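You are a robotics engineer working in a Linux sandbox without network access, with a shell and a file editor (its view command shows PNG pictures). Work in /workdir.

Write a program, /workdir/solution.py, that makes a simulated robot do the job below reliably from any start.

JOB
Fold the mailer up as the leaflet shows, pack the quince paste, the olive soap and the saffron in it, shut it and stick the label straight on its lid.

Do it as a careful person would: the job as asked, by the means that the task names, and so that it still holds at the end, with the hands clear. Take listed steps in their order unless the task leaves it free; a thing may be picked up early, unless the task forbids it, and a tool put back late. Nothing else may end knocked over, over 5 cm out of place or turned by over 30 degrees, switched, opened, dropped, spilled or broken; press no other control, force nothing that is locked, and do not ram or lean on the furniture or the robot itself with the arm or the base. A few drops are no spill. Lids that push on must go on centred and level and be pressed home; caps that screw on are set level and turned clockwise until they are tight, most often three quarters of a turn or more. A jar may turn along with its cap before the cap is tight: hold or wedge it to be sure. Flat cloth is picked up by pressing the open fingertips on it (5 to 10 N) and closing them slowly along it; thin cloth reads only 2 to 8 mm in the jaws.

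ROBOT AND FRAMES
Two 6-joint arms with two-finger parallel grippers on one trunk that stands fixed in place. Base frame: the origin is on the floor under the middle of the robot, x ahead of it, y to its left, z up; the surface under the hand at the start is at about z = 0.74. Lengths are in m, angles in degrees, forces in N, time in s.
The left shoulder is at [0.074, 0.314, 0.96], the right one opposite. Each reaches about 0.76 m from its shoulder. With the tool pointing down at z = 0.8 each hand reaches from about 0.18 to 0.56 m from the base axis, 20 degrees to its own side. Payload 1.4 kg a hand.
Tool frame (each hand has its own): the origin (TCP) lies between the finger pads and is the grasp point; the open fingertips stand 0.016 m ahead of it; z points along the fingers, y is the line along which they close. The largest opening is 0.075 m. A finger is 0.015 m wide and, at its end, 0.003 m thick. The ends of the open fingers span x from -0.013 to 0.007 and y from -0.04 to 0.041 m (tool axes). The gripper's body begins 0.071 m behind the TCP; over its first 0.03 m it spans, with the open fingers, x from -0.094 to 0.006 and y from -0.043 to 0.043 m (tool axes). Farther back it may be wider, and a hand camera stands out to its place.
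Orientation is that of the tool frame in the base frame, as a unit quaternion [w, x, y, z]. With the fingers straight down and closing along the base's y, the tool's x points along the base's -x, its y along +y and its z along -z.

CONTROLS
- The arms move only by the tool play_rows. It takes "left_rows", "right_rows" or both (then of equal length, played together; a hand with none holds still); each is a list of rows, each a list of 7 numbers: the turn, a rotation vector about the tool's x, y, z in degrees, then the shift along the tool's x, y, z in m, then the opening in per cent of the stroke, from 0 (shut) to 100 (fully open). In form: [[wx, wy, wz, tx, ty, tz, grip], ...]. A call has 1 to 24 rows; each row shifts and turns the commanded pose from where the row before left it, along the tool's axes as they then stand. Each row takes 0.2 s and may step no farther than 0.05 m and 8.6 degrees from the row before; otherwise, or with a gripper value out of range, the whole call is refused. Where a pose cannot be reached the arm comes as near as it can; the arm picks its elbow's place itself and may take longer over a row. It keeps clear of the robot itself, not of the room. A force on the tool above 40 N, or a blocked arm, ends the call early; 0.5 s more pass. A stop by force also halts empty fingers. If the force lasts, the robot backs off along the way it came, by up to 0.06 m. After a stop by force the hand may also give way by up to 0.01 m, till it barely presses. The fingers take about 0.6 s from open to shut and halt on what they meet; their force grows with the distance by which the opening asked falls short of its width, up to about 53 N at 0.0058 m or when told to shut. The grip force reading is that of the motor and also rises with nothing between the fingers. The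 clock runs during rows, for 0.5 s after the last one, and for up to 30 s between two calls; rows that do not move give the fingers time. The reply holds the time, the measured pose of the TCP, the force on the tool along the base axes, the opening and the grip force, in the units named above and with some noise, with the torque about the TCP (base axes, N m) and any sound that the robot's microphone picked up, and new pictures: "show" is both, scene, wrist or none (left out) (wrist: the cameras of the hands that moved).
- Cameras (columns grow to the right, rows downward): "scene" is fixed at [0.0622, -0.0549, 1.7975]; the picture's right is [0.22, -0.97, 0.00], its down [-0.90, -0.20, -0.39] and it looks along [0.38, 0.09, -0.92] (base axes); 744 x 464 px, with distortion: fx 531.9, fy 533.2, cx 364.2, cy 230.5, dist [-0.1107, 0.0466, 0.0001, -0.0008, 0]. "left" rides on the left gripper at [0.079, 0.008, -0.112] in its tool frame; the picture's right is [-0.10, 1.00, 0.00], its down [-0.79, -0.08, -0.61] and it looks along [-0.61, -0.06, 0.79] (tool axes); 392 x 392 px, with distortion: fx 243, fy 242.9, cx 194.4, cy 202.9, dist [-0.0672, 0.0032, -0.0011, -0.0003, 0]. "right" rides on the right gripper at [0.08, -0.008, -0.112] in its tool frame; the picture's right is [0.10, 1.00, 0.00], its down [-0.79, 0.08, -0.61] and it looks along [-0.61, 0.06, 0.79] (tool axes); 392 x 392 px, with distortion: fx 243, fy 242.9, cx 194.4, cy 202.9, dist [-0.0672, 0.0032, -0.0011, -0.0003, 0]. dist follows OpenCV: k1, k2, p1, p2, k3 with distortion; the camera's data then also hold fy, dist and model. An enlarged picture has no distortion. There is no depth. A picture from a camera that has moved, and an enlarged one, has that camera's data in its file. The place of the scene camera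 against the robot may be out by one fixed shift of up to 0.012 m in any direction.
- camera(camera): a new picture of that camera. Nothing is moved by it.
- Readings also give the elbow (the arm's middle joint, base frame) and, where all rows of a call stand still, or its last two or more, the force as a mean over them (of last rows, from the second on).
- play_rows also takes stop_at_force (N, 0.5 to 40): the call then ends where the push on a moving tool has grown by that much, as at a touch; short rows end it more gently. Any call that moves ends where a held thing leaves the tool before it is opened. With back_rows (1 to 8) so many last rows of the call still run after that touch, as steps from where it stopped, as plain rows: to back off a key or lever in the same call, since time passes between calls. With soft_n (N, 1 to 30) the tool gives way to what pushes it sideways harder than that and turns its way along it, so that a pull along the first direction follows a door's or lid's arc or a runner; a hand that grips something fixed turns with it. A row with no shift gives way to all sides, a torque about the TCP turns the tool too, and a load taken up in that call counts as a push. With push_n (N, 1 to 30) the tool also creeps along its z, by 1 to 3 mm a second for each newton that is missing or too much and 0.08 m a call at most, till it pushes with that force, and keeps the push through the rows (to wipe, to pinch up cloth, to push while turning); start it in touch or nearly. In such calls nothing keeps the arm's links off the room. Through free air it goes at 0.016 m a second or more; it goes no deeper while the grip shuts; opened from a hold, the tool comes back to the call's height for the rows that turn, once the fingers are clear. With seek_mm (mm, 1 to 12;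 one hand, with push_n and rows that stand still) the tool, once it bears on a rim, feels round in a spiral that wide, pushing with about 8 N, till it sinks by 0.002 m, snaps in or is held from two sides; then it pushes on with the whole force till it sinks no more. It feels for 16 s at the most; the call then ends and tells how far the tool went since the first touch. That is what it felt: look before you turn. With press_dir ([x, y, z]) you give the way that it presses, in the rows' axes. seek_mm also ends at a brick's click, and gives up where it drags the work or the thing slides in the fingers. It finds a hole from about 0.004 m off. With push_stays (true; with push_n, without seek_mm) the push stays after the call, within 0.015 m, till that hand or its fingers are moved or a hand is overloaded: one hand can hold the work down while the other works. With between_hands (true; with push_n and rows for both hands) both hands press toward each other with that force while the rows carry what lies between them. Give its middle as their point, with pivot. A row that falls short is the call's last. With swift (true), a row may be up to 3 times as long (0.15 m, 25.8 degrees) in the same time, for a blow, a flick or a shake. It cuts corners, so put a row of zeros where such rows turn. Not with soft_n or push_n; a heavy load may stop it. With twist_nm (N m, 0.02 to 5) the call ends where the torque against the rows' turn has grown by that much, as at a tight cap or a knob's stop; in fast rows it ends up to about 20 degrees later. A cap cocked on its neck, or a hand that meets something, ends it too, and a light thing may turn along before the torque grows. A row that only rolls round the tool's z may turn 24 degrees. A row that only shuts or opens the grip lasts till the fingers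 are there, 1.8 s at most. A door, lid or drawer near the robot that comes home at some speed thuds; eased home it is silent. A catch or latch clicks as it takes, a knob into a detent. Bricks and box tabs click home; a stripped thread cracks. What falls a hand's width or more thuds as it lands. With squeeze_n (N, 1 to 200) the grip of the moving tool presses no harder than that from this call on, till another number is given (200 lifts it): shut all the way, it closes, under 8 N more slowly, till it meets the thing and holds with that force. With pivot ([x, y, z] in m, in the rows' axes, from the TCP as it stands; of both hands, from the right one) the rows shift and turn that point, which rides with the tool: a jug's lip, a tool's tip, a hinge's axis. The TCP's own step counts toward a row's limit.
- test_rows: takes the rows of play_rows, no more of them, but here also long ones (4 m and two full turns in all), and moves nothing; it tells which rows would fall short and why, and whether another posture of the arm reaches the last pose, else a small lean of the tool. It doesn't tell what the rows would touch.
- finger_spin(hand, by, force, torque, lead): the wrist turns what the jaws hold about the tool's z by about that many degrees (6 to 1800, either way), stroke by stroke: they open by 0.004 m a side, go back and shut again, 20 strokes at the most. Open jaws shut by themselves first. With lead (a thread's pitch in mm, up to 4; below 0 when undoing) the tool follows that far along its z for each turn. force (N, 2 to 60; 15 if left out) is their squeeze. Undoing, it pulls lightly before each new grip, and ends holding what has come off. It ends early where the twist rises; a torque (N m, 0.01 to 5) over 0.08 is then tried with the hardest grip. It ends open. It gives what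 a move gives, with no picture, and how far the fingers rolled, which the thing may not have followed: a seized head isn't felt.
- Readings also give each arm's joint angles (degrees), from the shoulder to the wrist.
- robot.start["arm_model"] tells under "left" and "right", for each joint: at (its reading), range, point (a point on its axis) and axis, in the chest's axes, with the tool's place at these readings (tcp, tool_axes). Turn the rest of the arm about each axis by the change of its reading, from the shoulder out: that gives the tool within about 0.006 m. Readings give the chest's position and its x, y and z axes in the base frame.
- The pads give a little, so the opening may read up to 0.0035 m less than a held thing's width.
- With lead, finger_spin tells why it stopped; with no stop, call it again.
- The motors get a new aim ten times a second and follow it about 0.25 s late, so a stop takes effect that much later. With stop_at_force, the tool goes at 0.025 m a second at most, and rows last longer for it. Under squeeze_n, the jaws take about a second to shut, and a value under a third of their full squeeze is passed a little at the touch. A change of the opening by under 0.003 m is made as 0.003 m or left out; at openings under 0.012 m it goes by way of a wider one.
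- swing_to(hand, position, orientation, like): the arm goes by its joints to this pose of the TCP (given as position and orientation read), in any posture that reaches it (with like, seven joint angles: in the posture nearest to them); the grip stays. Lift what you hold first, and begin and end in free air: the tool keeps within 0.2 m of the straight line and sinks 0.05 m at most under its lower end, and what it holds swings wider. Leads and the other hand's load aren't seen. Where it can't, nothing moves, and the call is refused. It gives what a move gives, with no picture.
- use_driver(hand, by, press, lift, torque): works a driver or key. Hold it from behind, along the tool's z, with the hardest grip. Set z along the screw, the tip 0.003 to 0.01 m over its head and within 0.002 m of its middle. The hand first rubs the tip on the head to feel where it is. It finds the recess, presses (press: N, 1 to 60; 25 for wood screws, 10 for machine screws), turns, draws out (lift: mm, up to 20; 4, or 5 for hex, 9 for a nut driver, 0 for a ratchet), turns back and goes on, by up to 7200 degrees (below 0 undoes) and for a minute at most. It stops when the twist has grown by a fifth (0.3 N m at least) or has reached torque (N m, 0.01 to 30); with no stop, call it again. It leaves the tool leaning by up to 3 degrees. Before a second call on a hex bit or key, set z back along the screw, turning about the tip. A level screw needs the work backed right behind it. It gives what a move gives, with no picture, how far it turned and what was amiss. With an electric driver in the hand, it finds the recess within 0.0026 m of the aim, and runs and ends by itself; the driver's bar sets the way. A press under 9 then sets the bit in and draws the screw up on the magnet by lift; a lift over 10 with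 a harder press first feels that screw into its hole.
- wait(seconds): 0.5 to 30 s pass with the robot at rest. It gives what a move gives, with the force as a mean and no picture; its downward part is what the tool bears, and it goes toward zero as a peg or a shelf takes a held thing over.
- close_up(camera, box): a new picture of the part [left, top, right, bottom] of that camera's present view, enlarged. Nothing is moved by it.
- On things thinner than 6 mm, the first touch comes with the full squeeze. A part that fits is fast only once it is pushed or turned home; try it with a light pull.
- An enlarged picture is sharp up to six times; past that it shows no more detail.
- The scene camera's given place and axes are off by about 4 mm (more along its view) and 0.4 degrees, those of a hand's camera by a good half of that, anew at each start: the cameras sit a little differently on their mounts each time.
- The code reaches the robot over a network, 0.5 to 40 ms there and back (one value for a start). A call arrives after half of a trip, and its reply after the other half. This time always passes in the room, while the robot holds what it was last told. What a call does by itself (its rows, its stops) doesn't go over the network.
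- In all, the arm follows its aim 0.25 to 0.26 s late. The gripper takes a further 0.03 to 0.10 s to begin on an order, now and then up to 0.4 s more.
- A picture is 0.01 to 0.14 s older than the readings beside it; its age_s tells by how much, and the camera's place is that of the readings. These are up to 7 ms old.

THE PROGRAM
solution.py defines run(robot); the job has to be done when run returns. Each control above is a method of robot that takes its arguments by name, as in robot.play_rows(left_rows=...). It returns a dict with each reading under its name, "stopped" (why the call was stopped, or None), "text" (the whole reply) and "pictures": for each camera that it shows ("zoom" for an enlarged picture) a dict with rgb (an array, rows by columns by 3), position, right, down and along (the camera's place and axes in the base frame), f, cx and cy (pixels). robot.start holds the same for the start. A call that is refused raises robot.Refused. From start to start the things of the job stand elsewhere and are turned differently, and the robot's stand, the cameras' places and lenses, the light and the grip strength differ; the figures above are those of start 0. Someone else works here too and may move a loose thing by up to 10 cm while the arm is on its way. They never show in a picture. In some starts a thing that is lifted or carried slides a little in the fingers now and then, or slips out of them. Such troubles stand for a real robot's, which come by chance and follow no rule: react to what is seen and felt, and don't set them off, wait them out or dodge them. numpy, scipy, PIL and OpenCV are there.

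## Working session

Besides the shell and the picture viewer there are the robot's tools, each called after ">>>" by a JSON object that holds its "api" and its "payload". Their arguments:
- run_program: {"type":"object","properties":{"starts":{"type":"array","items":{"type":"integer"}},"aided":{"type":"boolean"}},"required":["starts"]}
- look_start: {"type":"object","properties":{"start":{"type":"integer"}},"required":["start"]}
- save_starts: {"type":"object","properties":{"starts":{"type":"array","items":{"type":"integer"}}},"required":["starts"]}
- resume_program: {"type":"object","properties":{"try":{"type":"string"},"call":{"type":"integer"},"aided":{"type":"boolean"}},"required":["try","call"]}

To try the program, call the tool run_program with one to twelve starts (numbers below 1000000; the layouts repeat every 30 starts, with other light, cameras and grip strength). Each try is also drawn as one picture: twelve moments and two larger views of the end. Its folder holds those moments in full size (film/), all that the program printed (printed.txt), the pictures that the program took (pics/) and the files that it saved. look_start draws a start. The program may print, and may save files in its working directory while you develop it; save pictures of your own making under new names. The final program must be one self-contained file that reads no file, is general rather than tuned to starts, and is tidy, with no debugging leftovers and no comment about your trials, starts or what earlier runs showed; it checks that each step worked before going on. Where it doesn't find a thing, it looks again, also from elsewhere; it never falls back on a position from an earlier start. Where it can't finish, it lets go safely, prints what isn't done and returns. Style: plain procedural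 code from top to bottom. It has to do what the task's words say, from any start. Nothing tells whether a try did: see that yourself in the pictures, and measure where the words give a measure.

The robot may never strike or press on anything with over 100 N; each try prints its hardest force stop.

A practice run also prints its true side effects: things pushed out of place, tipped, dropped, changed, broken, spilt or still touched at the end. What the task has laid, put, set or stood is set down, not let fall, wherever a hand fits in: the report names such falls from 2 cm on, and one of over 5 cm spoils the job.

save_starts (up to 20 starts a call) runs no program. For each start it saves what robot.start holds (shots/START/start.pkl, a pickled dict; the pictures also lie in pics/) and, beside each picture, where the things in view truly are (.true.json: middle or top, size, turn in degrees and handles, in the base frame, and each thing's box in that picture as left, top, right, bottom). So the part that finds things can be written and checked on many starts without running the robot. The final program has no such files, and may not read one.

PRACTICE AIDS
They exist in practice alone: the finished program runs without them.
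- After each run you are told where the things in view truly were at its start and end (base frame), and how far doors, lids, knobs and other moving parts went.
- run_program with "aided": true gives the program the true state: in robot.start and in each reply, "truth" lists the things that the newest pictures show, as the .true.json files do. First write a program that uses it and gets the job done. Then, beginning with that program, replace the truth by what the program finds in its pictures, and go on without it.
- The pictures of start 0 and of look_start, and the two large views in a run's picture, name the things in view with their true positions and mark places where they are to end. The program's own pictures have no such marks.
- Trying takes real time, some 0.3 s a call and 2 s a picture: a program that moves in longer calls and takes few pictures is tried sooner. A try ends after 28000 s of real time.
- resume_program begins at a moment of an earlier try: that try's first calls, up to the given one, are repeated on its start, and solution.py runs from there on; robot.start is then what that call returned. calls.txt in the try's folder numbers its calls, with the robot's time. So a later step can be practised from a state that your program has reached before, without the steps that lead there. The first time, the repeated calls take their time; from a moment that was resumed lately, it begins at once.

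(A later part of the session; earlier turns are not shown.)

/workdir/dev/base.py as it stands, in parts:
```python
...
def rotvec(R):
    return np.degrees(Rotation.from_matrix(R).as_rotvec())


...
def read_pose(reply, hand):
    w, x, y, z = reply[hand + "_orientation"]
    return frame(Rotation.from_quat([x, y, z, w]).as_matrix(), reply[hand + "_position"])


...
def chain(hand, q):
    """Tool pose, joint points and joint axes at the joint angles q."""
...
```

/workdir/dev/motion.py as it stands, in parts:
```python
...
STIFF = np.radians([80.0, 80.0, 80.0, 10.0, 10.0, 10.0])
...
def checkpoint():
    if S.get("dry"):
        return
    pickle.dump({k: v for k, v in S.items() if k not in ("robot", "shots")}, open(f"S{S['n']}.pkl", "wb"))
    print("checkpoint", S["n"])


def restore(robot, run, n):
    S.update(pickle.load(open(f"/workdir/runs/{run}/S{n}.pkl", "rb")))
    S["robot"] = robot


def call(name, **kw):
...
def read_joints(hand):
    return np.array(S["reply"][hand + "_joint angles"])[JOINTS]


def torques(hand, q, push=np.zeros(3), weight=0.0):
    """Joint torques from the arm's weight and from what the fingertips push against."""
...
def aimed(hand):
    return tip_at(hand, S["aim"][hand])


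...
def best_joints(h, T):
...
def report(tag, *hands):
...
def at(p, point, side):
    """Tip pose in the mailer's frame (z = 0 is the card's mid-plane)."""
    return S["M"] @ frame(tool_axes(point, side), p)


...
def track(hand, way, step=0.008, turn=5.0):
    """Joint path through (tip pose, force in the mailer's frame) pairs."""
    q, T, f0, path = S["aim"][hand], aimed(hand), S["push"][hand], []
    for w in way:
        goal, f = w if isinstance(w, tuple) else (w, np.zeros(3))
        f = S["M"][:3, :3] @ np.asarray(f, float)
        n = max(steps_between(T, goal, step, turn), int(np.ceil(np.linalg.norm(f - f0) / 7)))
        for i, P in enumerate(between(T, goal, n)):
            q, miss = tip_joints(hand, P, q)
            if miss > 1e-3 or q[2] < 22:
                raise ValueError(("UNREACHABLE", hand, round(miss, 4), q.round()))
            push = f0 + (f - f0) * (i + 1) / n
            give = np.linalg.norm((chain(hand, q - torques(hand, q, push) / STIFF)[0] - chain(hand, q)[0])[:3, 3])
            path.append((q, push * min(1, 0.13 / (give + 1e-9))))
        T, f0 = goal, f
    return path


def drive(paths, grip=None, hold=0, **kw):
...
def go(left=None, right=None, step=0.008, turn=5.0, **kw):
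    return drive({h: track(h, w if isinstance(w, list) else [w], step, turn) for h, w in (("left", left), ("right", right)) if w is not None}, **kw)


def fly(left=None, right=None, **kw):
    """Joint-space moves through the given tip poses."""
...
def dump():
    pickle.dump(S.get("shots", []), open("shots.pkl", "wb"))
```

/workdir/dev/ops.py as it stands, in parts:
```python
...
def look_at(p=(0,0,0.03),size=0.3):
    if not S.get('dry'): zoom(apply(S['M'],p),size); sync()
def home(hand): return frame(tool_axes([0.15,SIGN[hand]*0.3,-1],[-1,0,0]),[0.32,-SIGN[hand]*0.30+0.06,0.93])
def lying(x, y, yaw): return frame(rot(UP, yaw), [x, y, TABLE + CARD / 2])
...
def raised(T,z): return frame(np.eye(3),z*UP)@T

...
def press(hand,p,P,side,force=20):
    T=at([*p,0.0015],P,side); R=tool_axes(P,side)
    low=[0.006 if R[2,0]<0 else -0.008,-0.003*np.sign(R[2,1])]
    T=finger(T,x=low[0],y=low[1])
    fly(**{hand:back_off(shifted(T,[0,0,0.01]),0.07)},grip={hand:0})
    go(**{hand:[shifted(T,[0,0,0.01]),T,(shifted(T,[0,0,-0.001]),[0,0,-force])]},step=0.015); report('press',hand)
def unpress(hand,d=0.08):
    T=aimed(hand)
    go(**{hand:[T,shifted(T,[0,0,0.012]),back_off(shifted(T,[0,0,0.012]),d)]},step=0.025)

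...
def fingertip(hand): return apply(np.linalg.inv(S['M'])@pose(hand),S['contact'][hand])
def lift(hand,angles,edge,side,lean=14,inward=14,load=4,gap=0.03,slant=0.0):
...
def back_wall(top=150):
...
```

```bash
cd /workdir; cat dev/vision.py dev/view.py dev/dry.py dev/tools.py; cat /tmp/d1.py; ls runs; ls pics | head
```

```text
from motion import *
from scipy.optimize import least_squares

OUTLINE, OUTWARD = flat_outline()


def small_move(x):
    return frame(Rotation.from_rotvec(x[:3]).as_matrix(), x[3:6])


def lying(x, y, yaw):
    return frame(rot(UP, yaw), [x, y, TABLE + CARD / 2])


def yaw_of(T):
    return np.degrees(np.arctan2(T[1, 0], T[0, 0]))


def camera_frame(pic):
    return frame(Rotation.from_matrix(np.column_stack([pic["right"], pic["down"], pic["along"]])).as_matrix(), pic["position"])


def placed(pic, C):
    return {**pic, "right": C[:3, 0], "down": C[:3, 1], "along": C[:3, 2], "position": C[:3, 3]}


def snapshot(camera, box=None):
    """A new picture, with its camera put where the calibration says it stood."""
    if box is None:
        pic = call("camera", camera=camera)["pictures"][camera]
    else:
        pic = call("close_up", camera=camera, box=[float(v) for v in box])["pictures"]["zoom"]
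    shot = {k: np.array(v) if isinstance(v, (list, tuple)) else v for k, v in pic.items()}
    shot.update(camera=camera, given=camera_frame(shot), log=np.log(cv2.GaussianBlur(np.float32(shot["rgb"]), (0, 0), 0.7) + 4))
    if camera in HANDS:
        shot["read"] = read_joints(camera)
        shot["mount"] = np.linalg.inv(read_pose(S["reply"], camera) @ TIP) @ shot["given"]
        shot = placed(shot, pose(camera) @ shot["mount"] @ small_move(S["errors"][camera][9:]))
    else:
        shot = placed(shot, S["errors"]["scene"] @ shot["given"])
    S.setdefault("shots", []).append(({k: v for k, v in shot.items() if k != "log"}, S.get("truth"), {h: joints(h) for h in HANDS}, S["n"], S.get("M"), dict(S["grip"])))
    return shot


def scene_of(points, margin=0.02):
    """An enlarged scene picture that just holds these points."""
    whole = S["scene"]
    px = project(whole, points)
    size = np.array(whole["rgb"].shape[1::-1], float)
    middle = (px.min(0) + px.max(0)) / 2
    half = size / 2 * np.clip(((np.ptp(px, axis=0) + 2 * margin * whole["f"]) / size).max(), 1 / 6, 1)
    middle = np.clip(middle, half, size - half)
    return snapshot("scene", np.r_[middle - half, middle + half])


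def sample(image, px):
    px = np.asarray(px, np.float32)
    flat = px.reshape(-1, px.shape[-2], 2)
    out = cv2.remap(image, flat[..., 0], flat[..., 1], cv2.INTER_LINEAR, borderValue=(np.nan,) * 3)
    return out.reshape(px.shape[:-1] + image.shape[2:])


def from_above(pic, centre, half, z, cell):
    """Log colours of the plane z on a grid whose columns run along x and rows along y."""
    ticks = np.arange(-half, half + cell / 2, cell)
    x, y = np.meshgrid(centre[0] + ticks, centre[1] + ticks)
    grid = np.stack([x, y, 0 * x + z], -1)
    ahead = (grid - pic["position"]) @ pic["along"] > 0.02
    return np.where(ahead[..., None], sample(pic["log"], project(pic, grid)), np.nan), grid


def warmth(log):
    return log[..., 0] - log[..., 2]


def blank_mask(yaw, half, cell):
    n = round(half / cell)
    mask = np.zeros((2 * n + 1, 2 * n + 1), np.uint8)
    for panel in PANELS.values():
        poly = np.array(panel[3]) @ rot(UP, yaw)[:2, :2].T / cell + n
        cv2.fillPoly(mask, [np.int32(np.round(poly * 16))], 1, shift=4)
    return mask


def match_blank(pic, centre, reach, yaws, cell=0.004):
    """The best place of the flat blank within reach of centre, its score, and the warmth of card and table."""
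    log, grid = from_above(pic, centre, 0.32 + reach, TABLE + CARD, cell)
    warm = warmth(log)
    lit = np.isfinite(warm) & (np.nan_to_num(log[..., 0]) > np.nanpercentile(log[..., 0], 75) - 1.0)
    counts, edges = np.histogram(warm[lit], np.arange(-0.5, 2.5, 0.02))
    counts = cv2.GaussianBlur(np.float32(counts)[None], (0, 0), 2)[0]
    peaks = [edges[i] + 0.01 for i in range(1, len(counts) - 1) if counts[i] == counts[max(i - 5, 0):i + 6].max() > 0.04 * counts.max()]
    best = (-1.0, None, None)
    for card in peaks:
        like = np.where(lit, np.exp(-((warm - card) / 0.13) ** 2), 0)
        table = np.where(lit, np.clip((warm - card - 0.12) / 0.12, 0, 1), 0)
        if table.sum() < 0.1 * lit.sum():
            continue
        for yaw in yaws:
            inside = blank_mask(yaw, 0.32, cell)
            ring = cv2.dilate(inside, np.ones((13, 13), np.uint8)) - inside
            score = cv2.matchTemplate(np.float32(like - table), np.float32(inside) - ring, cv2.TM_CCORR) / (inside.sum() + ring.sum())
            row, col = np.unravel_index(score.argmax(), score.shape)
            if score.max() > best[0]:
                n = inside.shape[0] // 2
                best = (score.max(), lying(*grid[row + n, col + n, :2], yaw), card)
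    return best


def outline_edges(pic, M, card, span):
    """Where the blank's cut edge shows within span pixels of its place: points, pixel normals and pixels."""
    px = project(pic, apply(M, OUTLINE))
    along = project(pic, apply(M, OUTLINE + 0.001 * np.cross(UP, OUTWARD))) - px
    normal = along[:, ::-1] * [-1, 1] / (np.linalg.norm(along, axis=1)[:, None] + 1e-9)
    steps = np.arange(-span - 2, span + 2.01, 0.5)
    log = sample(pic["log"], px[:, None] + steps[None, :, None] * normal[:, None])
    warm, lit = warmth(log), log[..., 0] > np.percentile(pic["log"][..., 0], 75) - 1.0
    like = np.exp(-((warm - card) / 0.16) ** 2) * lit
    score = np.nan_to_num(np.clip(like[:, :-6] - like[:, 6:], 0, 1) * (warm[:, 6:] > warm[:, :-6]) * lit[:, 6:])
    weight = score ** 4 * (np.abs(np.arange(score.shape[1]) - score.argmax(1)[:, None]) < 5)
    shift = weight @ steps[3:-3] / (weight.sum(1) + 1e-9)
    seen = (score.max(1) > 0.4) & ((apply(M, OUTLINE) - pic["position"]) @ pic["along"] > 0.05)
    return OUTLINE[seen], normal[seen], (px + shift[:, None] * normal)[seen]


def misfit(pic, M, edges):
    points, normal, px = edges
    return ((project(pic, apply(M, points)) - px) * normal).sum(1)


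def fit_blank(pic, M, card, spans, tilt):
    """The blank's pose refined on its outline; tilt is how far the camera's attitude may be out (rad)."""
    x, prior = np.zeros(6), np.array([tilt, tilt, 0.2, 0.05, 0.05, 0.2 * tilt])
    for span in spans:
        edges = outline_edges(pic, M @ small_move(x), card, span)
        if len(edges[0]) < 40:
            return M, 0.0
        x = least_squares(lambda x: np.r_[misfit(pic, M @ small_move(x), edges), x / prior], x,
                          loss="cauchy", f_scale=max(span / 6, 0.6), x_scale=prior).x
    close = np.abs(misfit(pic, M @ small_move(x), edges)) < 1.2
    shown = sample(pic["log"], project(pic, apply(M @ small_move(x), OUTLINE))[None])[0, :, 0] > np.percentile(pic["log"][..., 0], 75) - 0.8
    return (M @ small_move(x), close.sum() / max(shown.sum(), 80))


FINGERTIPS = np.array([(0.006, 0.0393, -0.0003), (0.006, -0.0393, -0.0003)])
ARM_PRIOR = np.r_[[3.0] * 6, [0.015] * 3, [0.004] * 3, 0.0015, 0.0015, 0.0025]


def fingertip_pixels(pictures, expected):
    """The open fingers' ends in a hand's pictures, where they alone stay dark."""
    grey = np.percentile([p["rgb"][..., 0] for p in pictures], 75, axis=0).astype(np.float32)
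    found = []
    for u, v in expected:
        patch = cv2.resize(cv2.getRectSubPix(grey, (41, 41), (float(u), float(v) + 6)), None, fx=4, fy=4)
        dark, light = np.percentile(patch, [5, 70])
        _, parts = cv2.connectedComponents(np.uint8(patch < (dark + light) / 2))
        rows, cols = np.nonzero(parts == np.bincount(parts[-1], minlength=2)[1:].argmax() + 1)
        if light < 1.8 * dark or not len(rows) or rows.min() == 0:
            return None
        found.append((u + (cols[rows < rows.min() + 12].mean() - 81.5) / 4, v + 6 + (rows.min() - 81.5) / 4))
    return np.array(found)


def calibrate(hand, sightings):
    """Fits the arm's joint zeros, its base's shift and its camera's mount to the blank's sightings."""
    first = sightings[0][0]
    tips = fingertip_pixels([s[0] for s in sightings], project(placed(first, first["mount"]), FINGERTIPS))
    flexed = [pic["read"] + FLEX * torques(hand, pic["read"], weight=1.0) for pic, _, _ in sightings]

    def residuals(x):
        out = [x / ARM_PRIOR]
        for q, (pic, seen, M) in zip(flexed, sightings):
            C = frame(np.eye(3), x[6:9]) @ chain(hand, q + x[:6])[0] @ TIP @ pic["mount"] @ small_move(x[9:])
            D = np.linalg.inv(M) @ C @ np.linalg.inv(camera_frame(pic)) @ seen
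            out += [D[:3, 3] / 0.001, rotvec(D[:3, :3]) / 0.25]
        if tips is not None:
            out.append(np.ravel(project(placed(first, first["mount"] @ small_move(x[9:])), FINGERTIPS) - tips) / 0.7)
        return np.concatenate(out)
    fit = least_squares(residuals, S["errors"][hand], x_scale=ARM_PRIOR)
    S["aim"][hand] = S["aim"][hand] + fit.x[:6] - S["errors"][hand][:6]
    S["errors"][hand] = fit.x
    return np.abs(fit.fun[15:15 + 6 * len(sightings)]).reshape(-1, 6).max(1)


def parked(hand):
    s = 1 if hand == "left" else -1
    return frame(tool_axes([0.1, 0.15 * s, -1], [-1, -s, 0]), [0.22, 0.48 * s, 0.97])


def viewing(hand, target, lean, roll):
    """Tip pose from which the hand's camera sees the target; lean is outward and inward of the arm's line."""
    s = 1 if hand == "left" else -1
    out = np.r_[target[:2] - [0.06, 0.3 * s], 0]
    far = max(0.0, 2.6 * (np.linalg.norm(out) - 0.42))
    R = tool_axes((lean[0] + far) * unit(out) - lean[1] * s * np.cross(UP, unit(out)) - UP, rot(UP, -s * roll) @ -out)
    return frame(R, target - R @ (np.array([0.08, 0, -0.128]) + 0.39 * np.array([-0.4, 0, 0.92])))


VIEWS = [((0.1, 0.0), 0), ((0.35, 0.4), 60), ((0.45, 0.0), -70), ((0.1, 0.5), 15), ((0.5, -0.1), 75), ((0.3, 0.3), -40)]


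def sight(hand, views):
    sightings = S["sightings"][hand]
    for lean, roll in views:
        T = viewing(hand, apply(S["M"], [0, 0.03, 0]), lean, roll)
        if best_joints(hand, T)[1] > 1e-3: print('no view', hand, lean, roll); continue
        fly(**{hand: T}, grip={hand: 100}, hold=1)
        pic = snapshot(hand)
        score, M, card = match_blank(pic, S["M"][:2, 3], 0.06 if len(sightings) < 2 else 0.02, yaw_of(S["M"]) + np.arange(-9, 10, 3))
        seen, share = fit_blank(pic, M, card, (24, 16, 10, 6, 3, 3), 0.08) if M is not None else (None, 0)
        print(round(share, 2), end=' ')
        if share > 0.6:
            sightings.append(({k: v for k, v in pic.items() if k != "log"}, seen, S["M"]))
            worst = calibrate(hand, sightings)
            if worst.max() > 5:
                print('dropped', worst)
                sightings.pop(worst.argmax())
                worst = calibrate(hand, sightings)
    e = S["errors"][hand]
    print(hand, worst, e[:6], e[6:9] * 1000, np.degrees(e[9:12]), e[12:] * 1000)
    fly(**{hand: parked(hand)})


def survey():
    S["scene"] = {k: np.array(v) if isinstance(v, (list, tuple)) else v for k, v in S["scene"].items()}
    fly(left=parked("left"), right=parked("right"), hold=1)
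    pic = scene_of(np.array([(x, y, TABLE) for x in (0.15, 0.78) for y in (-0.3, 0.45)]), 0)
    score, M, card = match_blank(pic, (0.43, 0.08), 0.2, range(0, 360, 6))
    pic = scene_of(apply(M, OUTLINE))
    seen, share = fit_blank(pic, M, card, (16, 8, 4, 3), 0.01)
    S["M"] = lying(*seen[:2, 3], yaw_of(seen))
    S["errors"]["scene"] = S["M"] @ np.linalg.inv(seen)
    S["card"] = card
    S["sightings"] = {h: [] for h in HANDS}
    np.set_printoptions(precision=1, suppress=True, linewidth=200)
    print("M", round(score, 2), round(share, 2), S["M"][:3, 3] * 1000, round(yaw_of(S["M"]), 1), "seen z", round(seen[2, 3] * 1000, 1))
    m, _ = true_state()
    if m: S["gauge"] = S["M"] @ np.linalg.inv(lying(*m["centre"][:2], m["yaw"]))
    for hand in HANDS:
        sight(hand, VIEWS[:3])


def refind():
    pic = scene_of(apply(S["M"], OUTLINE), 0.04)
    score, M, card = match_blank(pic, S["M"][:2, 3], 0.04, yaw_of(S["M"]) + np.arange(-12, 13, 3))
    seen, share = fit_blank(pic, M, card, (16, 8, 4, 3), 0.002)
    S["M"] = lying(*seen[:2, 3], yaw_of(seen))
    m, _ = true_state()
    print("refound", round(share, 2), S["M"][:2, 3] * 1000, round(yaw_of(S["M"]), 1), m and (S["gauge"] @ lying(*m["centre"][:2], m["yaw"]))[:2, 3] * 1000, m and m["yaw"])
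"""Offline clearance check and drawing of planned poses."""
from motion import *
from scipy.spatial import ConvexHull, cKDTree
import pickle
from PIL import Image

def _box(x0,x1,y0,y1,z0,z1): return np.array([(x,y,z) for x in (x0,x1) for y in (y0,y1) for z in (z0,z1)])
def _cyl(a,b,r,n=10):
    a,b=np.array(a,float),np.array(b,float); d=unit(b-a); u=unit(np.cross(d,[0.3,0.5,0.81])); v=np.cross(d,u)
    return np.array([p+r*(np.cos(t)*u+np.sin(t)*v) for p in (a,b) for t in np.arange(n)*2*np.pi/n])
def hand_parts(gap):
    out={}
    for s in (1,-1):
        lv=lambda z,x0,t:[(x,s*(gap/2+y),z) for x in (x0,0.006) for y in (0,t)]
        out[f'tip{s}']=np.array(lv(0,-0.008,0.003)+lv(-0.03,-0.028,0.007))
        out[f'fin{s}']=np.array(lv(-0.03,-0.028,0.007)+lv(-0.07,-0.055,0.022)+lv(-0.087,-0.066,0.022))
    out['body']=_box(-0.094,0.006,-0.043,0.043,-0.117,-0.087)
    out['motor']=_cyl((-0.044,0,-0.117),(-0.044,0,-0.21),0.036)
    out['stick']=_cyl((-0.01,0,-0.14),(0.09,0,-0.15),0.009)
    out['cam']=_box(0.068,0.112,-0.022,0.022,-0.158,-0.122)
    return out
def arm_parts(hand,q,gap=0):
    T,p,a=chain(hand,q); T=T@TIP
    out={k:apply(T,v) for k,v in hand_parts(gap).items()}
    out['wrist']=_cyl(p[3],p[4]+(p[5]-p[4])*0.3,0.042); out['fore']=_cyl(p[2],p[3],0.04); out['upper']=_cyl(p[1],p[2],0.04)
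    return out
def surface(v,step=0.006):
    h=ConvexHull(v); pts=[]
    for t in v[h.simplices]:
        n=int(max(np.linalg.norm(t-np.roll(t,1,0),axis=1))/step)+1
        i,j=np.triu_indices(n+1); a,b=i/n,(n-j)/n
        pts.append(t[0]+np.outer(a,t[1]-t[0])+np.outer(b,t[2]-t[0]))
    return np.vstack(pts)
def card_pts(M,ang,step=0.004):
    F=panel_frames(M,ang); out={}
    for k,p in PANELS.items():
        poly=np.array(p[3],np.float32); lo,hi=poly.min(0),poly.max(0)
        g=[(x,y,0) for x in np.linspace(lo[0],hi[0],int((hi[0]-lo[0])/step)+2) for y in np.linspace(lo[1],hi[1],int((hi[1]-lo[1])/step)+2) if cv2.pointPolygonTest(poly,(x,y),True)>=-5e-4]
        out[k]=g
    return {k:apply(F[k],g) for k,g in out.items()}
_flat=None
def cards(M,ang):
    global _flat
    if _flat is None: _flat=card_pts(np.eye(4),{})
    F=panel_frames(M,ang)
    return {k:apply(F[k],g) for k,g in _flat.items()}
def sdist(v,pts):
    e=ConvexHull(v).equations
    return (pts@e[:,:3].T+e[:,3]).max(1).min()
def clear(qs,M,ang,gaps={},limit=0.008,extra={}):
    """Near misses (mm) of the hands with card, table, robot plate and each other."""
    C=cards(M,ang); out=[]; parts={h:arm_parts(h,q,gaps.get(h,0)) for h,q in qs.items()}
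    for h,P in parts.items():
        for n,v in P.items():
            if n[:3]!='tip' and v[:,2].min()-TABLE<limit and n[:3]!='fin': out.append((h[0],n,'table',v[:,2].min()-TABLE))
            for k,g in {**C,**extra}.items():
                if np.linalg.norm(g.mean(0)-v.mean(0))>0.3: continue
                d=sdist(v,g)-0.0015
                if d<(limit if n[:3] not in('tip','fin') else -0.002): out.append((h[0],n,k,d))
            if n!='upper':
                s=surface(v,0.02); d=np.maximum(s[:,0]-0.157,np.abs(s[:,2]-0.87)-0.025).min()
                if d<0.02: out.append((h[0],n,'plate',d))
    if len(parts)==2:
        best=(1,)
        for n,v in parts['left'].items():
            for m,w in parts['right'].items():
                if np.linalg.norm(w.mean(0)-v.mean(0))<0.3:
                    d=sdist(v,surface(w,0.012))
                    if d<best[0]: best=(d,n,m)
        if best[0]<0.035: out.append(('ARMS',best[1],best[2],best[0]))
    return ' '.join(f'{a}.{b}/{c}:{d*1000:.0f}' for a,b,c,d in out)
def draw(qs,M,ang,gaps={},size=420,span=0.62,views=((0,90),(0,0),(90,0),(35,35))):
    F=panel_frames(M,ang); Mi=np.linalg.inv(M); faces=[]
    for k,p in PANELS.items(): faces.append((apply(Mi@F[k],[(*x,0) for x in p[3]]),(200,160,110)))
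    for h,q in qs.items():
        for n,v in arm_parts(h,q,gaps.get(h,0)).items():
            if n=='upper': continue
            v=apply(Mi,v)
            for t in v[ConvexHull(v).simplices]: faces.append((t,(90,120,230) if h=='left' else (230,90,90)))
    ims=[]
    for az,el in views:
        R=rot([1,0,0],el-90)@rot(UP,-az); im=np.full((size,size,3),255,np.uint8)
        for f,c in sorted(faces,key=lambda f:(f[0]@R.T)[:,2].mean()):
            g=(f-[0,0.02,0.08])@R.T; n=np.cross(g[1]-g[0],g[2]-g[0]); sh=0.55+0.45*abs(unit(n+1e-12)@unit([0.3,0.4,0.86]))
            px=np.round(np.c_[g[:,0],-g[:,1]]/span*size+size/2).astype(np.int32)
            cv2.fillPoly(im,[px],tuple(int(x*sh) for x in c))
            if c[0]==200: cv2.polylines(im,[px],True,(0,0,0))
        ims.append(im)
    return np.hstack(ims)
def offline(x=0.42,y=0.10,yaw=-90):
    st=pickle.load(open('/workdir/shots/28/start.pkl','rb')); arm_setup(st)
    S['M']=frame(rot(UP,yaw),[x,y,0.7415])
def Q(h,T):
    q,m=best_joints(h,T)
    if m>1e-3 or q[2]<22: print('  !! unreachable',h,round(m,3),q.round())
    return q
"""python3 dev/dry.py x y yaw [function ...]: runs steps of dev/ops.py without a robot and prints near misses."""
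import sys; sys.path.insert(0,'/workdir/dev')
from view import *
import types, re
def setup(x,y,yaw,ang={}):
    st=pickle.load(open('/workdir/shots/28/start.pkl','rb'))
    begin(types.SimpleNamespace(start=st)); S['M']=frame(rot(UP,yaw),[x,y,0.7415]); S['ang']=dict(ang); S['rows']=0; S['pics']=[]
    for h,s in (('left',1),('right',-1)): S['aim'][h]=best_joints(h,frame(tool_axes(-UP,[-1,0,0]),[0.28,0.36*s,0.97]))[0]
    def dry(paths,n):
        worst={}; S['rows']+=n+2.5; moving=S.get('moving',())
        for k in sorted(set(range(0,n,3))|{n-1}):
            for h,p in paths.items(): S['aim'][h],S['push'][h]=p[min(k,len(p)-1)]
            if moving and k<n-1: 
                ang=dict(S['ang'])
            else: ang={**S['ang'],**S.get('goal',{})}
            for w in clear(S['aim'],S['M'],ang,{h:S['grip'][h]*0.00075 for h in HANDS},limit=0.004).split():
                a,d=w.split(':')
                if moving and k<n-1 and a.split('/')[1] in moving: continue
                worst[a]=min(worst.get(a,99),int(d))
        lim=[f'{h[0]}:{np.array([q for q,_ in p])[:,j].min():.0f}..{np.array([q for q,_ in p])[:,j].max():.0f}(J{j})' for h,p in paths.items() for j in range(6) if any(q[j]<S['arm'][h]['range'][j][0]+(28 if j==2 else 8) or q[j]>S['arm'][h]['range'][j][1]-8 for q,_ in p)]
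        if worst or lim: print(f'   [{n} rows]',' '.join(f'{a}:{d}' for a,d in worst.items()),*lim)
        return S['reply']
    S['dry']=dry
def snap():
    S['pics'].append(draw(S['aim'],S['M'],{**S['ang'],**S.get('goal',{})},{h:S['grip'][h]*0.00075 for h in HANDS}))
    Image.fromarray(np.vstack(S['pics'])).save('/tmp/z.png')
import json, numpy as np, cv2
from PIL import Image
def load(path):
    p=json.load(open(path.replace('.png','')+'.json'))
    for k in ('position','right','down','along','dist'):
        if k in p: p[k]=np.array(p[k],float)
    p['rgb']=np.array(Image.open(path.replace('.png','')+'.png').convert('RGB'))
    return p
def sheet(ims,cols,out='/tmp/z.png',scale=1.0,labels=None):
    ims=[np.array(Image.open(i).convert('RGB')) if isinstance(i,str) else i for i in ims]
    if scale!=1: ims=[cv2.resize(i,None,fx=scale,fy=scale,interpolation=cv2.INTER_AREA if scale<1 else cv2.INTER_CUBIC) for i in ims]
    h=max(i.shape[0] for i in ims); w=max(i.shape[1] for i in ims)
    rows=-(-len(ims)//cols)
    W=np.zeros((h*rows,w*cols,3),np.uint8)
    for j,i in enumerate(ims):
        if i.ndim==2: i=np.dstack([i]*3)
        y,x=(j//cols)*h,(j%cols)*w
        W[y:y+i.shape[0],x:x+i.shape[1]]=i
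        if labels: cv2.putText(W,str(labels[j]),(x+4,y+16),0,0.55,(0,255,255),2 if w>500 else 1)
    Image.fromarray(W).save(out)
import sys; sys.path.insert(0,'/workdir/dev')
from dry import *
from ops import *
setup(*map(float,sys.argv[1:4]))
S['aim']['left']=best_joints('left',home('left'))[0]
press('right',(-0.03,0.165),[0.35,0.6,-0.8],[-1,0,0],20)
lift('left',{'tuck':44},(-0.03,0.2826),[-1,0,0],load=3.5); snap()
unpress('right')
press('right',(-0.04,-0.025),[0.45,0.7,-0.55],[-1,0,0],14)
back_wall(); snap()
003_start0
004_start0
005_start12
006_start28
007_start28
008_start28
009_start28
010_start28
011_start28
012_start28
013_start28
014_start28
015_start28
016_start28
017_start28
018_start28
019_start28
020_start28
021_start28
022_start16
022_start6
023_start16
024_start16
025_start10
026_start10
027_start10
028_start10
029_start10
030_start10
031_start10
```

View /workdir/start0/pics/000_scene.png

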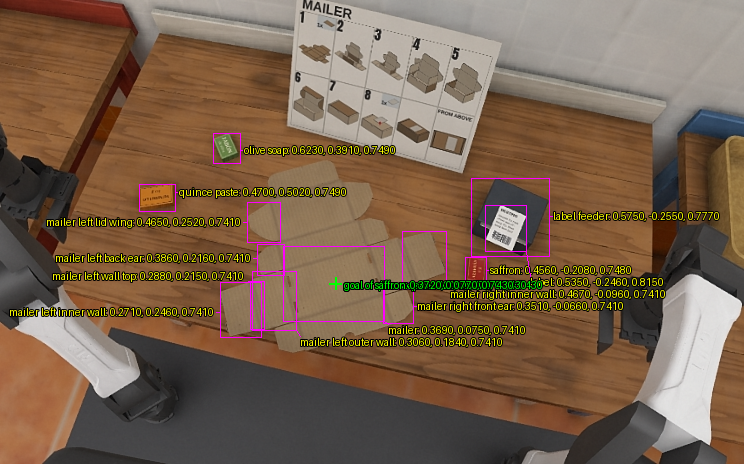

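```bash
cd /workdir; cat > solution.py <<'E'
import sys,time
sys.path.insert(0,'/workdir/dev')
from ops import *
from vision import *
def run(robot):
    restore(robot,'027_start10',51); np.set_printoptions(precision=1,suppress=True); S['ang']={}
    try:
        fly(left=home('left'),right=home('right'))
        press('right',(-0.03,0.165),[0.35,0.6,-0.8],[-1,0,0],20)
        print(lift('left',{'tuck':44},(-0.03,0.2826),[-1,0,0],load=3.5)); look_at((0,0.2,0),0.4); report('rest')
        unpress('right'); checkpoint()
        press('right',(-0.04,-0.025),[0.45,0.7,-0.55],[-1,0,0],14)
        back_wall(); unpress('right'); fly(left=home('left'),right=home('right')); look_at(size=0.4); report('rest'); checkpoint()
    finally: dump()
E
```

```text
(no output)
```

>>> {"api": "resume_program", "payload": {"try": "027_start10", "call": 51, "aided": true}}

```text
start 10: the program crashed; ended at 118 s after 3 calls; force stops 0; side effects: none; picture: runs/032_start10/film.png
truly, at the start (base frame, m): mailer middle [0.517, 0.128, 0.741], turned 13.0 degrees; quince paste middle [0.433, 0.536, 0.749], turned 103.0 degrees; mailer inside top [0.516, 0.132, 0.743], turned 13.0 degrees; olive soap middle [0.586, 0.528, 0.749], turned -175.0 degrees; saffron middle [0.407, -0.254, 0.748], turned -112.0 degrees; label middle [0.505, -0.18, 0.815], turned -90.0 degrees; mailer left inner wall middle [0.325, 0.085, 0.741], turned to 0.0 degrees (shut 90.0, open 0.0); mailer left wall top middle [0.359, 0.092, 0.741], turned to 0.0 degrees (shut 90.0, open 0.0); mailer left lid wing middle [0.376, 0.272, 0.741], turned to 0.0 degrees (shut 90.0, open 0.0); mailer left front ear middle [0.425, 0.02, 0.741], turned to -0.0 degrees (shut 90.0, open 0.0); mailer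 left back ear middle [0.387, 0.186, 0.741], turned to 0.0 degrees (shut 90.0, open 0.0); mailer left outer wall middle [0.394, 0.1, 0.741], turned to -0.0 degrees (shut 90.0, open 0.0); mailer lid middle [0.479, 0.295, 0.741], turned to -0.0 degrees (shut 90.0, open 0.0); mailer tuck flap middle [0.462, 0.374, 0.741], turned to -0.0 degrees (shut 90.0, open 0.0); mailer back wall middle [0.498, 0.212, 0.741], turned to -0.0 degrees (shut 90.0, open 0.0); mailer front wall middle [0.536, 0.044, 0.741], turned to 0.0 degrees (shut 90.0, open 0.0)
truly, at the end (base frame, m): mailer middle [0.402, 0.032, 0.742], turned 7.0 degrees; quince paste middle [0.433, 0.536, 0.749], turned 103.0 degrees; mailer inside top [0.401, 0.036, 0.743], turned 7.0 degrees; olive soap middle [0.586, 0.528, 0.749], turned -175.0 degrees; saffron middle [0.407, -0.254, 0.748], turned -112.0 degrees; label middle [0.505, -0.18, 0.815], turned -90.0 degrees; mailer lid middle [0.381, 0.202, 0.742], turned to 0.0 degrees (shut 90.0, open 0.0); mailer back wall middle [0.391, 0.118, 0.742], turned to -0.0 degrees (shut 90.0, open 0.0); mailer left lid wing middle [0.276, 0.19, 0.742], turned to 0.0 degrees (shut 90.0, open 0.0); mailer tuck flap middle [0.371, 0.283, 0.742], turned to 0.0 degrees (shut 90.0, open 0.0); mailer left back ear middle [0.278, 0.103, 0.742], turned to 0.0 degrees (shut 90.0, open 0.0); mailer right lid wing middle [0.486, 0.215, 0.742], turned to 0.0 degrees (shut 90.0, open 0.0); mailer right back ear middle [0.504, 0.13, 0.742], turned to 0.0 degrees (shut 90.0, open 0.0); mailer left outer wall middle [0.277, 0.017, 0.742], turned to 0.0 degrees (shut 90.0, open 0.0); mailer left wall top middle [0.241, 0.013, 0.742], turned to -0.0 degrees (shut 90.0, open 0.0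); mailer right outer wall middle [0.527, 0.047, 0.742], turned to 0.0 degrees (shut 90.0, open 0.0)
truly, parts that move: mailer left inner wall turns from 90 (shut) to 0 (open) degrees: 0 at the start, 0 to 0 on the way, 0 at the end; mailer left wall top turns from 90 (shut) to 0 (open) degrees: 0 at the start, 0 to 0 on the way, -0 at the end; mailer left lid wing turns from 90 (shut) to 0 (open) degrees: 0 at the start, 0 to 0 on the way, 0 at the end; mailer left front ear turns from 90 (shut) to 0 (open) degrees: -0 at the start, -0 to -0 on the way, 0 at the end; mailer left back ear turns from 90 (shut) to 0 (open) degrees: 0 at the start, 0 to 0 on the way, 0 at the end; mailer left outer wall turns from 90 (shut) to 0 (open) degrees: -0 at the start, -0 to -0 on the way, 0 at the end; mailer lid turns from 90 (shut) to 0 (open) degrees: -0 at the start, -0 to -0 on the way, 0 at the end; mailer tuck flap turns from 90 (shut) to 0 (open) degrees: -0 at the start, -0 to -0 on the way, 0 at the end
call 54 stopped: stopped in row 9 (right hand): the arm was blocked (hand on something outside); the commanded pose is now the measured one
Traceback (most recent call last):
  File "solution.py", line 9, in run
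    press('right',(-0.03,0.165),[0.35,0.6,-0.8],[-1,0,0],20)
    ~~~~~^^^^^^^^^^^^^^^^^^^^^^^^^^^^^^^^^^^^^^^^^^^^^^^^^^^
  File "/workdir/dev/ops.py", line 40, in press
    go(**{hand:[shifted(T,[0,0,0.01]),T,(shifted(T,[0,0,-0.001]),[0,0,-force])]},step=0.015); report('press',hand)
    ~~^^^^^^^^^^^^^^^^^^^^^^^^^^^^^^^^^^^^^^^^^^^^^^^^^^^^^^^^^^^^^^^^^^^^^^^^^^^^^^^^^^^^^^
  File "/workdir/dev/motion.py", line 234, in go
    return drive({h: track(h, w if isinstance(w, list) else [w], step, turn) for h, w in (("left", left), ("right", right)) if w is not None}, **kw)
  File "/workdir/dev/motion.py", line 225, in drive
    if S.get("strict", True): raise ValueError("stopped")
                              ^^^^^^^^^^^^^^^^^^^^^^^^^^^
ValueError: stopped
```

```bash
cd /workdir; tail -5 runs/032_start10/calls.txt | cut -c1-900; ls runs/032_start10 runs/032_start10/film; cat runs/032_start10/printed.txt | head
```

```text
50 110.1 s play_rows
51 110.1 s close_up
52 112.3 s play_rows
53 115.4 s play_rows
54 118.2 s play_rows
runs/032_start10:
calls.txt
film
film.png
pics
printed.txt
shots.pkl
solution.py

runs/032_start10/film:
00_110s.png
01_110s.png
02_110s.png
03_118s.png
04_118s.png
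05_118s.png
06_118s.png
07_118s.png
08_118s.png
09_118s.png
10_118s.png
11_118s.png
call 54 stopped: stopped in row 9 (right hand): the arm was blocked (hand on something outside); the commanded pose is now the measured one
Traceback (most recent call last):
  File "solution.py", line 9, in run
    press('right',(-0.03,0.165),[0.35,0.6,-0.8],[-1,0,0],20)
    ~~~~~^^^^^^^^^^^^^^^^^^^^^^^^^^^^^^^^^^^^^^^^^^^^^^^^^^^
  File "/workdir/dev/ops.py", line 40, in press
```

View /workdir/runs/032_start10/film.png

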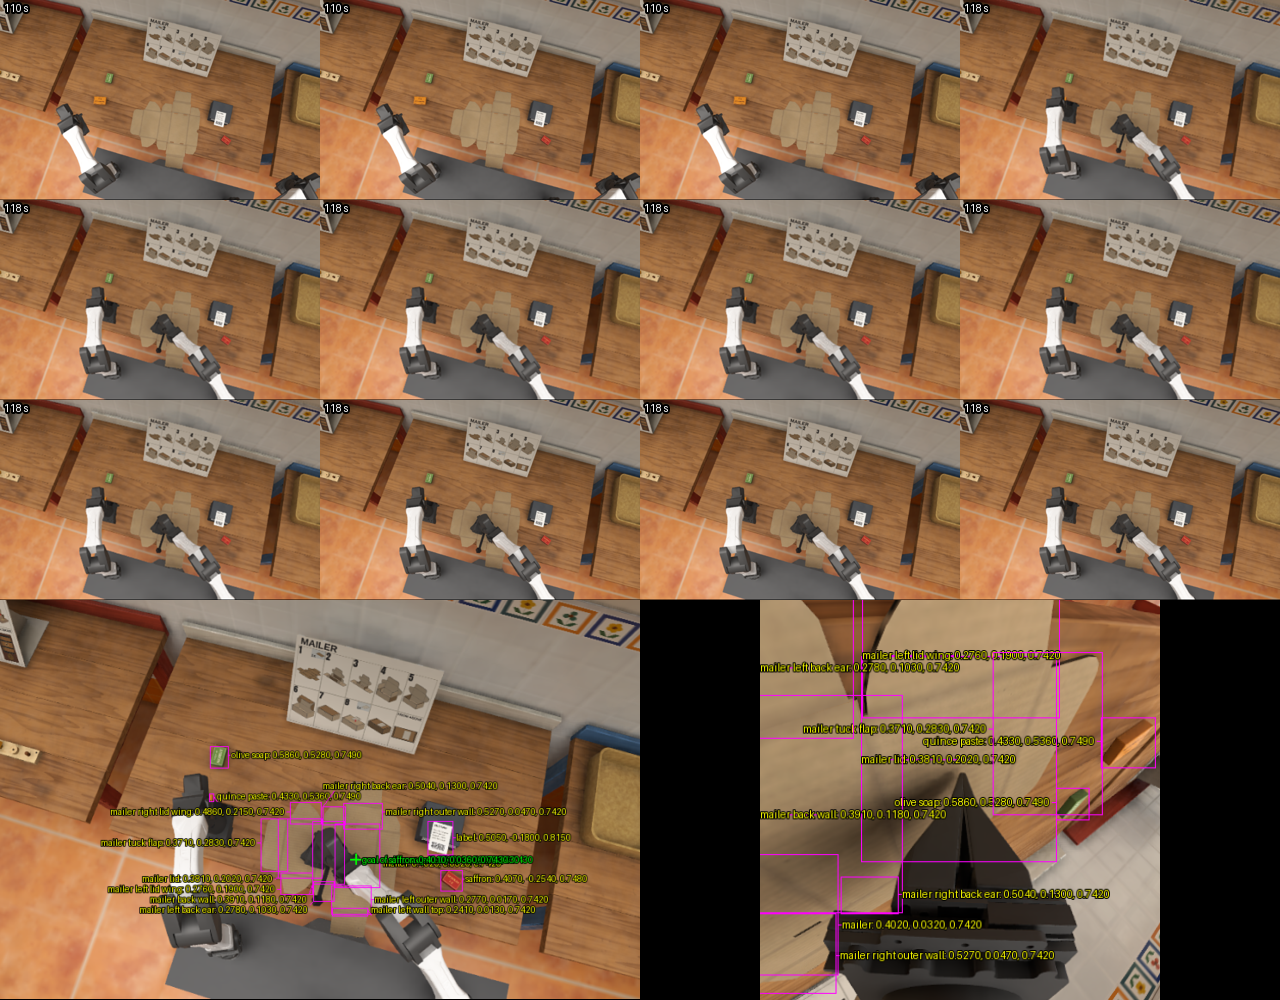

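```bash
cd /workdir; cat > /tmp/b.py <<'E'
import sys; sys.path.insert(0,'/workdir/dev')
from ops import *
np.set_printoptions(precision=1,suppress=True)
restore(None,'027_start10',51)
def show(h,p,P,side,F):
    T=at([*p,0.0015],P,side); q,m=best_joints(h,T)
    f=np.array([0,0,-F]); dq=-torques(h,q,f)/STIFF
    a,b=chain(h,q)[0],chain(h,q+dq)[0]
    print(h,p,P,F,'q',q,'dq',dq,'d',round(np.linalg.norm(a[:3,3]-b[:3,3]),3),'rot',round(np.linalg.norm(rotvec(a[:3,:3].T@b[:3,:3])),1))
show('right',(-0.03,0.165),[0.35,0.6,-0.8],[-1,0,0],20)
show('left',(-0.04,0.005),[0.15,-0.55,-0.85],[-1,0,0],20)
show('right',(-0.04,-0.025),[0.45,0.7,-0.55],[-1,0,0],14)
S['M']=lying(0.42,0.1,-90)
show('left',(-0.06,0.03),[0.55,0.15,-0.8],[-1,0,0],22)
show('left',(-0.06,0.03),[0.55,0.15,-0.8],[-1,0,0],25)
show('right',(0.03,-0.02),[-0.5,0.35,-0.8],[0,-1,0],22)
E
python3 /tmp/b.py; grep -l blocked runs/*/printed.txt; grep -h blocked runs/*/printed.txt
```

```text
right (-0.03, 0.165) [0.35, 0.6, -0.8] 20 q [52.3 54.6 90.2 -4.8 80.5 55.2] dq [-0.   7.8  4.7 16.1  5.8 -3. ] d 0.174 rot 29.0
left (-0.04, 0.005) [0.15, -0.55, -0.85] 20 q [ 28.   38.1 119.5  -4.9  69.1  42.6] dq [-0.   5.6  3.3  9.   9.5 -2.7] d 0.105 rot 19.7
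right (-0.04, -0.025) [0.45, 0.7, -0.55] 14 q [ 28.   44.8 135.9 -51.4  60.4  48.4] dq [-0.   3.9  2.1 11.9  6.  -2.8] d 0.09 rot 17.9
left (-0.06, 0.03) [0.55, 0.15, -0.8] 22 q [ 12.1  36.8 114.9  10.2  59.  -76. ] dq [-0.   6.2  3.7  8.6  6.9  1. ] d 0.109 rot 20.3
left (-0.06, 0.03) [0.55, 0.15, -0.8] 25 q [ 12.1  36.8 114.9  10.2  59.  -76. ] dq [-0.   7.1  4.3  9.8  7.8  1.2] d 0.124 rot 23.0
right (0.03, -0.02) [-0.5, 0.35, -0.8] 22 q [ 41.2  43.5 109.9 -10.   81.7  49.9] dq [-0.   7.4  4.6 15.9  6.  -2.9] d 0.16 rot 28.3
runs/024_start16/printed.txt
runs/032_start10/printed.txt
call 63 stopped: stopped in row 10 (right hand): the arm was blocked (hand on something outside); the commanded pose is now the measured one
call 54 stopped: stopped in row 9 (right hand): the arm was blocked (hand on something outside); the commanded pose is now the measured one
```

```bash
cd /workdir; sed -i 's|push \* min(1, 0.13 / (give + 1e-9))|push * min(1, S.get("cap", 0.11) / (give + 1e-9))|' dev/motion.py; cat > solution.py <<'E'
import sys,time
sys.path.insert(0,'/workdir/dev')
from ops import *
from vision import *
def run(robot):
    restore(robot,'027_start10',51); np.set_printoptions(precision=1,suppress=True); S['ang']={}; S['cap']=1; S['strict']=False
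    fly(right=home('right'))
    for p,P in (((-0.03,0.165),[0.35,0.6,-0.8]),((-0.04,-0.025),[0.45,0.7,-0.55]),((-0.03,0.0),[0.05,0.1,-1])):
        h='right'; press(h,p,P,[-1,0,0],10); T=aimed(h)
        for F in range(12,40,2):
            r=go(right=[(T,[0,0,-F])]) if 0 else None
            path=track(h,[(T,[0,0,-F])]); q,f=path[-1]
            r=drive({h:path}); m=read_pose(r,h)
            if r['stopped']: print(F,'stop',r['text'][:300]); break
            print(F,'d',round(np.linalg.norm(m[:3,3]-S['cmd'][h][:3,3]),3),'rot',round(np.linalg.norm(rotvec(m[:3,:3].T@S['cmd'][h][:3,:3])),1),S['sent'][h]-read_joints(h),np.array(r[h+'_ft_force']))
        go(right=raised(aimed(h),0.05),step=0.03)
E
```

```text
(no output)
```

>>> {"api": "resume_program", "payload": {"try": "027_start10", "call": 51, "aided": true}}

```text
start 10: the program ran to its end; ended at 140 s after 25 calls; force stops 0; side effects: none; picture: runs/033_start10/film.png
truly, at the start (base frame, m): mailer middle [0.517, 0.128, 0.741], turned 13.0 degrees; quince paste middle [0.433, 0.536, 0.749], turned 103.0 degrees; mailer inside top [0.516, 0.132, 0.743], turned 13.0 degrees; olive soap middle [0.586, 0.528, 0.749], turned -175.0 degrees; saffron middle [0.407, -0.254, 0.748], turned -112.0 degrees; label middle [0.505, -0.18, 0.815], turned -90.0 degrees; mailer left inner wall middle [0.325, 0.085, 0.741], turned to 0.0 degrees (shut 90.0, open 0.0); mailer left wall top middle [0.359, 0.092, 0.741], turned to 0.0 degrees (shut 90.0, open 0.0); mailer left lid wing middle [0.376, 0.272, 0.741], turned to 0.0 degrees (shut 90.0, open 0.0); mailer left front ear middle [0.425, 0.02, 0.741], turned to -0.0 degrees (shut 90.0, open 0.0); mailer left back ear middle [0.387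, 0.186, 0.741], turned to 0.0 degrees (shut 90.0, open 0.0); mailer left outer wall middle [0.394, 0.1, 0.741], turned to -0.0 degrees (shut 90.0, open 0.0); mailer lid middle [0.479, 0.295, 0.741], turned to -0.0 degrees (shut 90.0, open 0.0); mailer tuck flap middle [0.462, 0.374, 0.741], turned to -0.0 degrees (shut 90.0, open 0.0); mailer back wall middle [0.498, 0.212, 0.741], turned to -0.0 degrees (shut 90.0, open 0.0); mailer front wall middle [0.536, 0.044, 0.741], turned to 0.0 degrees (shut 90.0, open 0.0)
truly, at the end (base frame, m): mailer middle [0.422, 0.045, 0.742], turned 7.0 degrees; quince paste middle [0.433, 0.536, 0.749], turned 103.0 degrees; mailer inside top [0.421, 0.049, 0.743], turned 7.0 degrees; olive soap middle [0.586, 0.528, 0.749], turned -175.0 degrees; saffron middle [0.407, -0.254, 0.748], turned -112.0 degrees; label middle [0.505, -0.18, 0.815], turned -90.0 degrees; mailer left outer wall middle [0.297, 0.03, 0.742], turned to 0.3 degrees (shut 90.0, open 0.0); mailer left front ear middle [0.319, -0.053, 0.742], turned to 0.0 degrees (shut 90.0, open 0.0); mailer front wall middle [0.432, -0.04, 0.742], turned to 0.9 degrees (shut 90.0, open 0.0); mailer left wall top middle [0.261, 0.026, 0.742], turned to -0.6 degrees (shut 90.0, open 0.0); mailer left back ear middle [0.299, 0.116, 0.742], turned to 0.0 degrees (shut 90.0, open 0.0); mailer back wall middle [0.411, 0.131, 0.742], turned to -0.0 degrees (shut 90.0, open 0.0); mailer left inner wall middle [0.226, 0.021, 0.741], turned to -0.5 degrees (shut 90.0, open 0.0); mailer right front ear middle [0.545, -0.025, 0.742], turned to 0.0 degrees (shut 90.0, open 0.0); mailer right outer wall middle [0.547, 0.061, 0.742], turned to 0.3 degrees (shut 90.0, open 0.0); mailer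 left lid wing middle [0.296, 0.203, 0.742], turned to 0.0 degrees (shut 90.0, open 0.0)
truly, parts that move: mailer left inner wall turns from 90 (shut) to 0 (open) degrees: 0 at the start, -0.5 to 0 on the way, -0.5 at the end; mailer left wall top turns from 90 (shut) to 0 (open) degrees: 0 at the start, -0.6 to 0 on the way, -0.6 at the end; mailer left lid wing turns from 90 (shut) to 0 (open) degrees: 0 at the start, 0 to 0 on the way, 0 at the end; mailer left front ear turns from 90 (shut) to 0 (open) degrees: -0 at the start, -0 to -0 on the way, 0 at the end; mailer left back ear turns from 90 (shut) to 0 (open) degrees: 0 at the start, 0 to 0 on the way, 0 at the end; mailer left outer wall turns from 90 (shut) to 0 (open) degrees: -0 at the start, -0.3 to 0.3 on the way, 0.3 at the end; mailer lid turns from 90 (shut) to 0 (open) degrees: -0 at the start, -0 to -0 on the way, 0 at the end; mailer tuck flap turns from 90 (shut) to 0 (open) degrees: -0 at the start, -0 to -0 on the way, 0 at the end
54 press |r p[-26, 166, 9] e[-2, 0, 5] F[-1, 0, 10] |M [402, 32, 742] 7 t0 
call 55 stopped: stopped in row 1 (right hand): the arm was blocked (hand on something outside); the commanded pose is now the measured one
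12 stop time_s: 118.7
left_position: [0.2073, 0.4654, 0.9851]
left_orientation: [0.034, -0.356, 0.933, 0.042]
left_ft_force: [0.8, 0.2, -0.4]
left_ft_torque: [0.01, 0.01, 0.02]
left_opening: 0.0
left_grasp_force: 40.7
left_joint angles: [-45.5, -6.7, 0.0, 109.1, 72.0, 92.7, -3.9]
left_elbow: [0.0517, 0.2918
58 press |r p[-40, -33, 6] e[-5, -7, 2] F[-1, 1, 14] |M [402, 32, 741] 7 t0 
12 d 0.086 rot 16.0 [ 0.2  5.7  0.2  8.   4.1 -0.6] [-2.1 -2.3 17.9]
14 d 0.099 rot 18.6 [ 0.3  6.3  0.3  9.7  5.1 -1. ] [-0.6 -0.8 18.6]
16 d 0.11 rot 20.8 [ 0.3  6.7  0.5 11.6  5.9 -2. ] [ 0.  -0.1 17.6]
18 d 0.123 rot 23.5 [ 0.3  7.3  0.8 13.4  7.  -2.3] [-0.9 -0.3 22.3]
call 63 stopped: stopped in row 1 (right hand): the arm was blocked; the commanded pose is now the measured one
20 stop time_s: 127.7
left_position: [0.2073, 0.4653, 0.9852]
left_orientation: [0.034, -0.356, 0.933, 0.042]
left_ft_force: [-0.1, -0.3, 0.4]
left_ft_torque: [0.01, -0.02, 0.01]
left_opening: 0.0
left_grasp_force: 40.5
left_joint angles: [-45.5, -6.7, 0.0, 109.1, 72.0, 92.8, -3.9]
left_elbow: [0.0517, 0.29
66 press |r p[-27, -4, 3] e[-3, -7, 2] F[4, 0, 19] |M [422, 45, 741] 7 t0 
12 d 0.051 rot 4.1 [ 0.2  2.8  4.2 -4.8  1.6 -0.9] [ 1.3 -0.6 19.6]
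14 d 0.058 rot 5.0 [ 0.2  3.6  4.2 -4.6  2.  -1. ] [ 2.   1.8 22.6]
16 d 0.064 rot 5.8 [ 0.2  4.2  4.3 -4.6  2.5 -1.1] [ 1.3  0.8 24.8]
18 d 0.071 rot 6.6 [ 0.1  5.   4.4 -4.7  2.9 -1.1] [ 0.9  0.2 26.3]
20 d 0.077 rot 7.5 [ 0.2  5.6  4.6 -4.8  3.4 -1.1] [ 0.3  0.  27.9]
22 d 0.083 rot 8.3 [ 0.1  6.1  4.9 -5.   3.8 -1.2] [ 0.2  0.5 28.4]
24 d 0.087 rot 9.0 [ 0.2  6.4  5.3 -5.   4.2 -1.2] [ 2.1  1.6 30.7]
26 d 0.094 rot 10.0 [ 0.2  7.2  5.2 -4.9  4.7 -1.2] [ 2.7  2.5 32.6]
call 75 stopped: stopped in row 1 (right hand): the arm was blocked (hand on something outside); the commanded pose is now the measured one
28 stop time_s: 139.4
left_position: [0.2072, 0.4655, 0.985]
left_orientation: [0.034, -0.356, 0.933, 0.042]
left_ft_force: [-0.6, 0.2, -0.2]
left_ft_torque: [0.01, 0.0, 0.01]
left_opening: 0.0
left_grasp_force: 40.6
left_joint angles: [-45.5, -6.7, 0.0, 109.1, 72.0, 92.8, -3.9]
left_elbow: [0.0517, 0.2918,
```

```bash
cd /workdir; cat >> dev/motion.py <<'E'


def resync(hand):
    """Makes the robot's commanded pose the one on record again."""
    T = S["cmd"][hand]
    x, y, z, w = Rotation.from_matrix(T[:3, :3]).as_quat()
    call("swing_to", hand=hand, position=T[:3, 3].tolist(), orientation=[w, x, y, z], like=S["reply"][hand + "_joint angles"])
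E
cat > solution.py <<'E'
import sys,time
sys.path.insert(0,'/workdir/dev')
from ops import *
from vision import *
def run(robot):
    restore(robot,'027_start10',51); np.set_printoptions(precision=1,suppress=True); S['ang']={}; S['cap']=1; S['strict']=False
    fly(right=home('right'))
    for p,P in (((-0.03,0.165),[0.35,0.6,-0.8]),((-0.04,-0.025),[0.45,0.7,-0.55]),((-0.03,0.0),[0.05,0.1,-1]),((-0.03,0.1),[0.3,0.3,-1])):
        h='right'; press(h,p,P,[-1,0,0],6); T=aimed(h); last=''
        for F in range(8,40,2):
            t=S['reply']['time_s']
            r=drive({h:track(h,[(T,[0,0,-F])])}); m=read_pose(r,h)
            if r['stopped']: print(last); print(F,'stop',round(r['time_s']-t,1),np.array(r[h+'_ft_force'])); break
            last=last.split('\n')[-1]+f"\n{F} d {np.linalg.norm(m[:3,3]-S['cmd'][h][:3,3]):.3f} rot {np.linalg.norm(rotvec(m[:3,:3].T@S['cmd'][h][:3,:3])):.1f} {S['sent'][h]-read_joints(h)} {np.array(r[h+'_ft_force'])} {np.array(r[h+'_ft_torque'])} dt {r['time_s']-t:.1f} {fingertip(h)*1000}"
        go(right=raised(aimed(h),0.05),step=0.03); resync(h); look_at()
E
```

```text
(no output)
```

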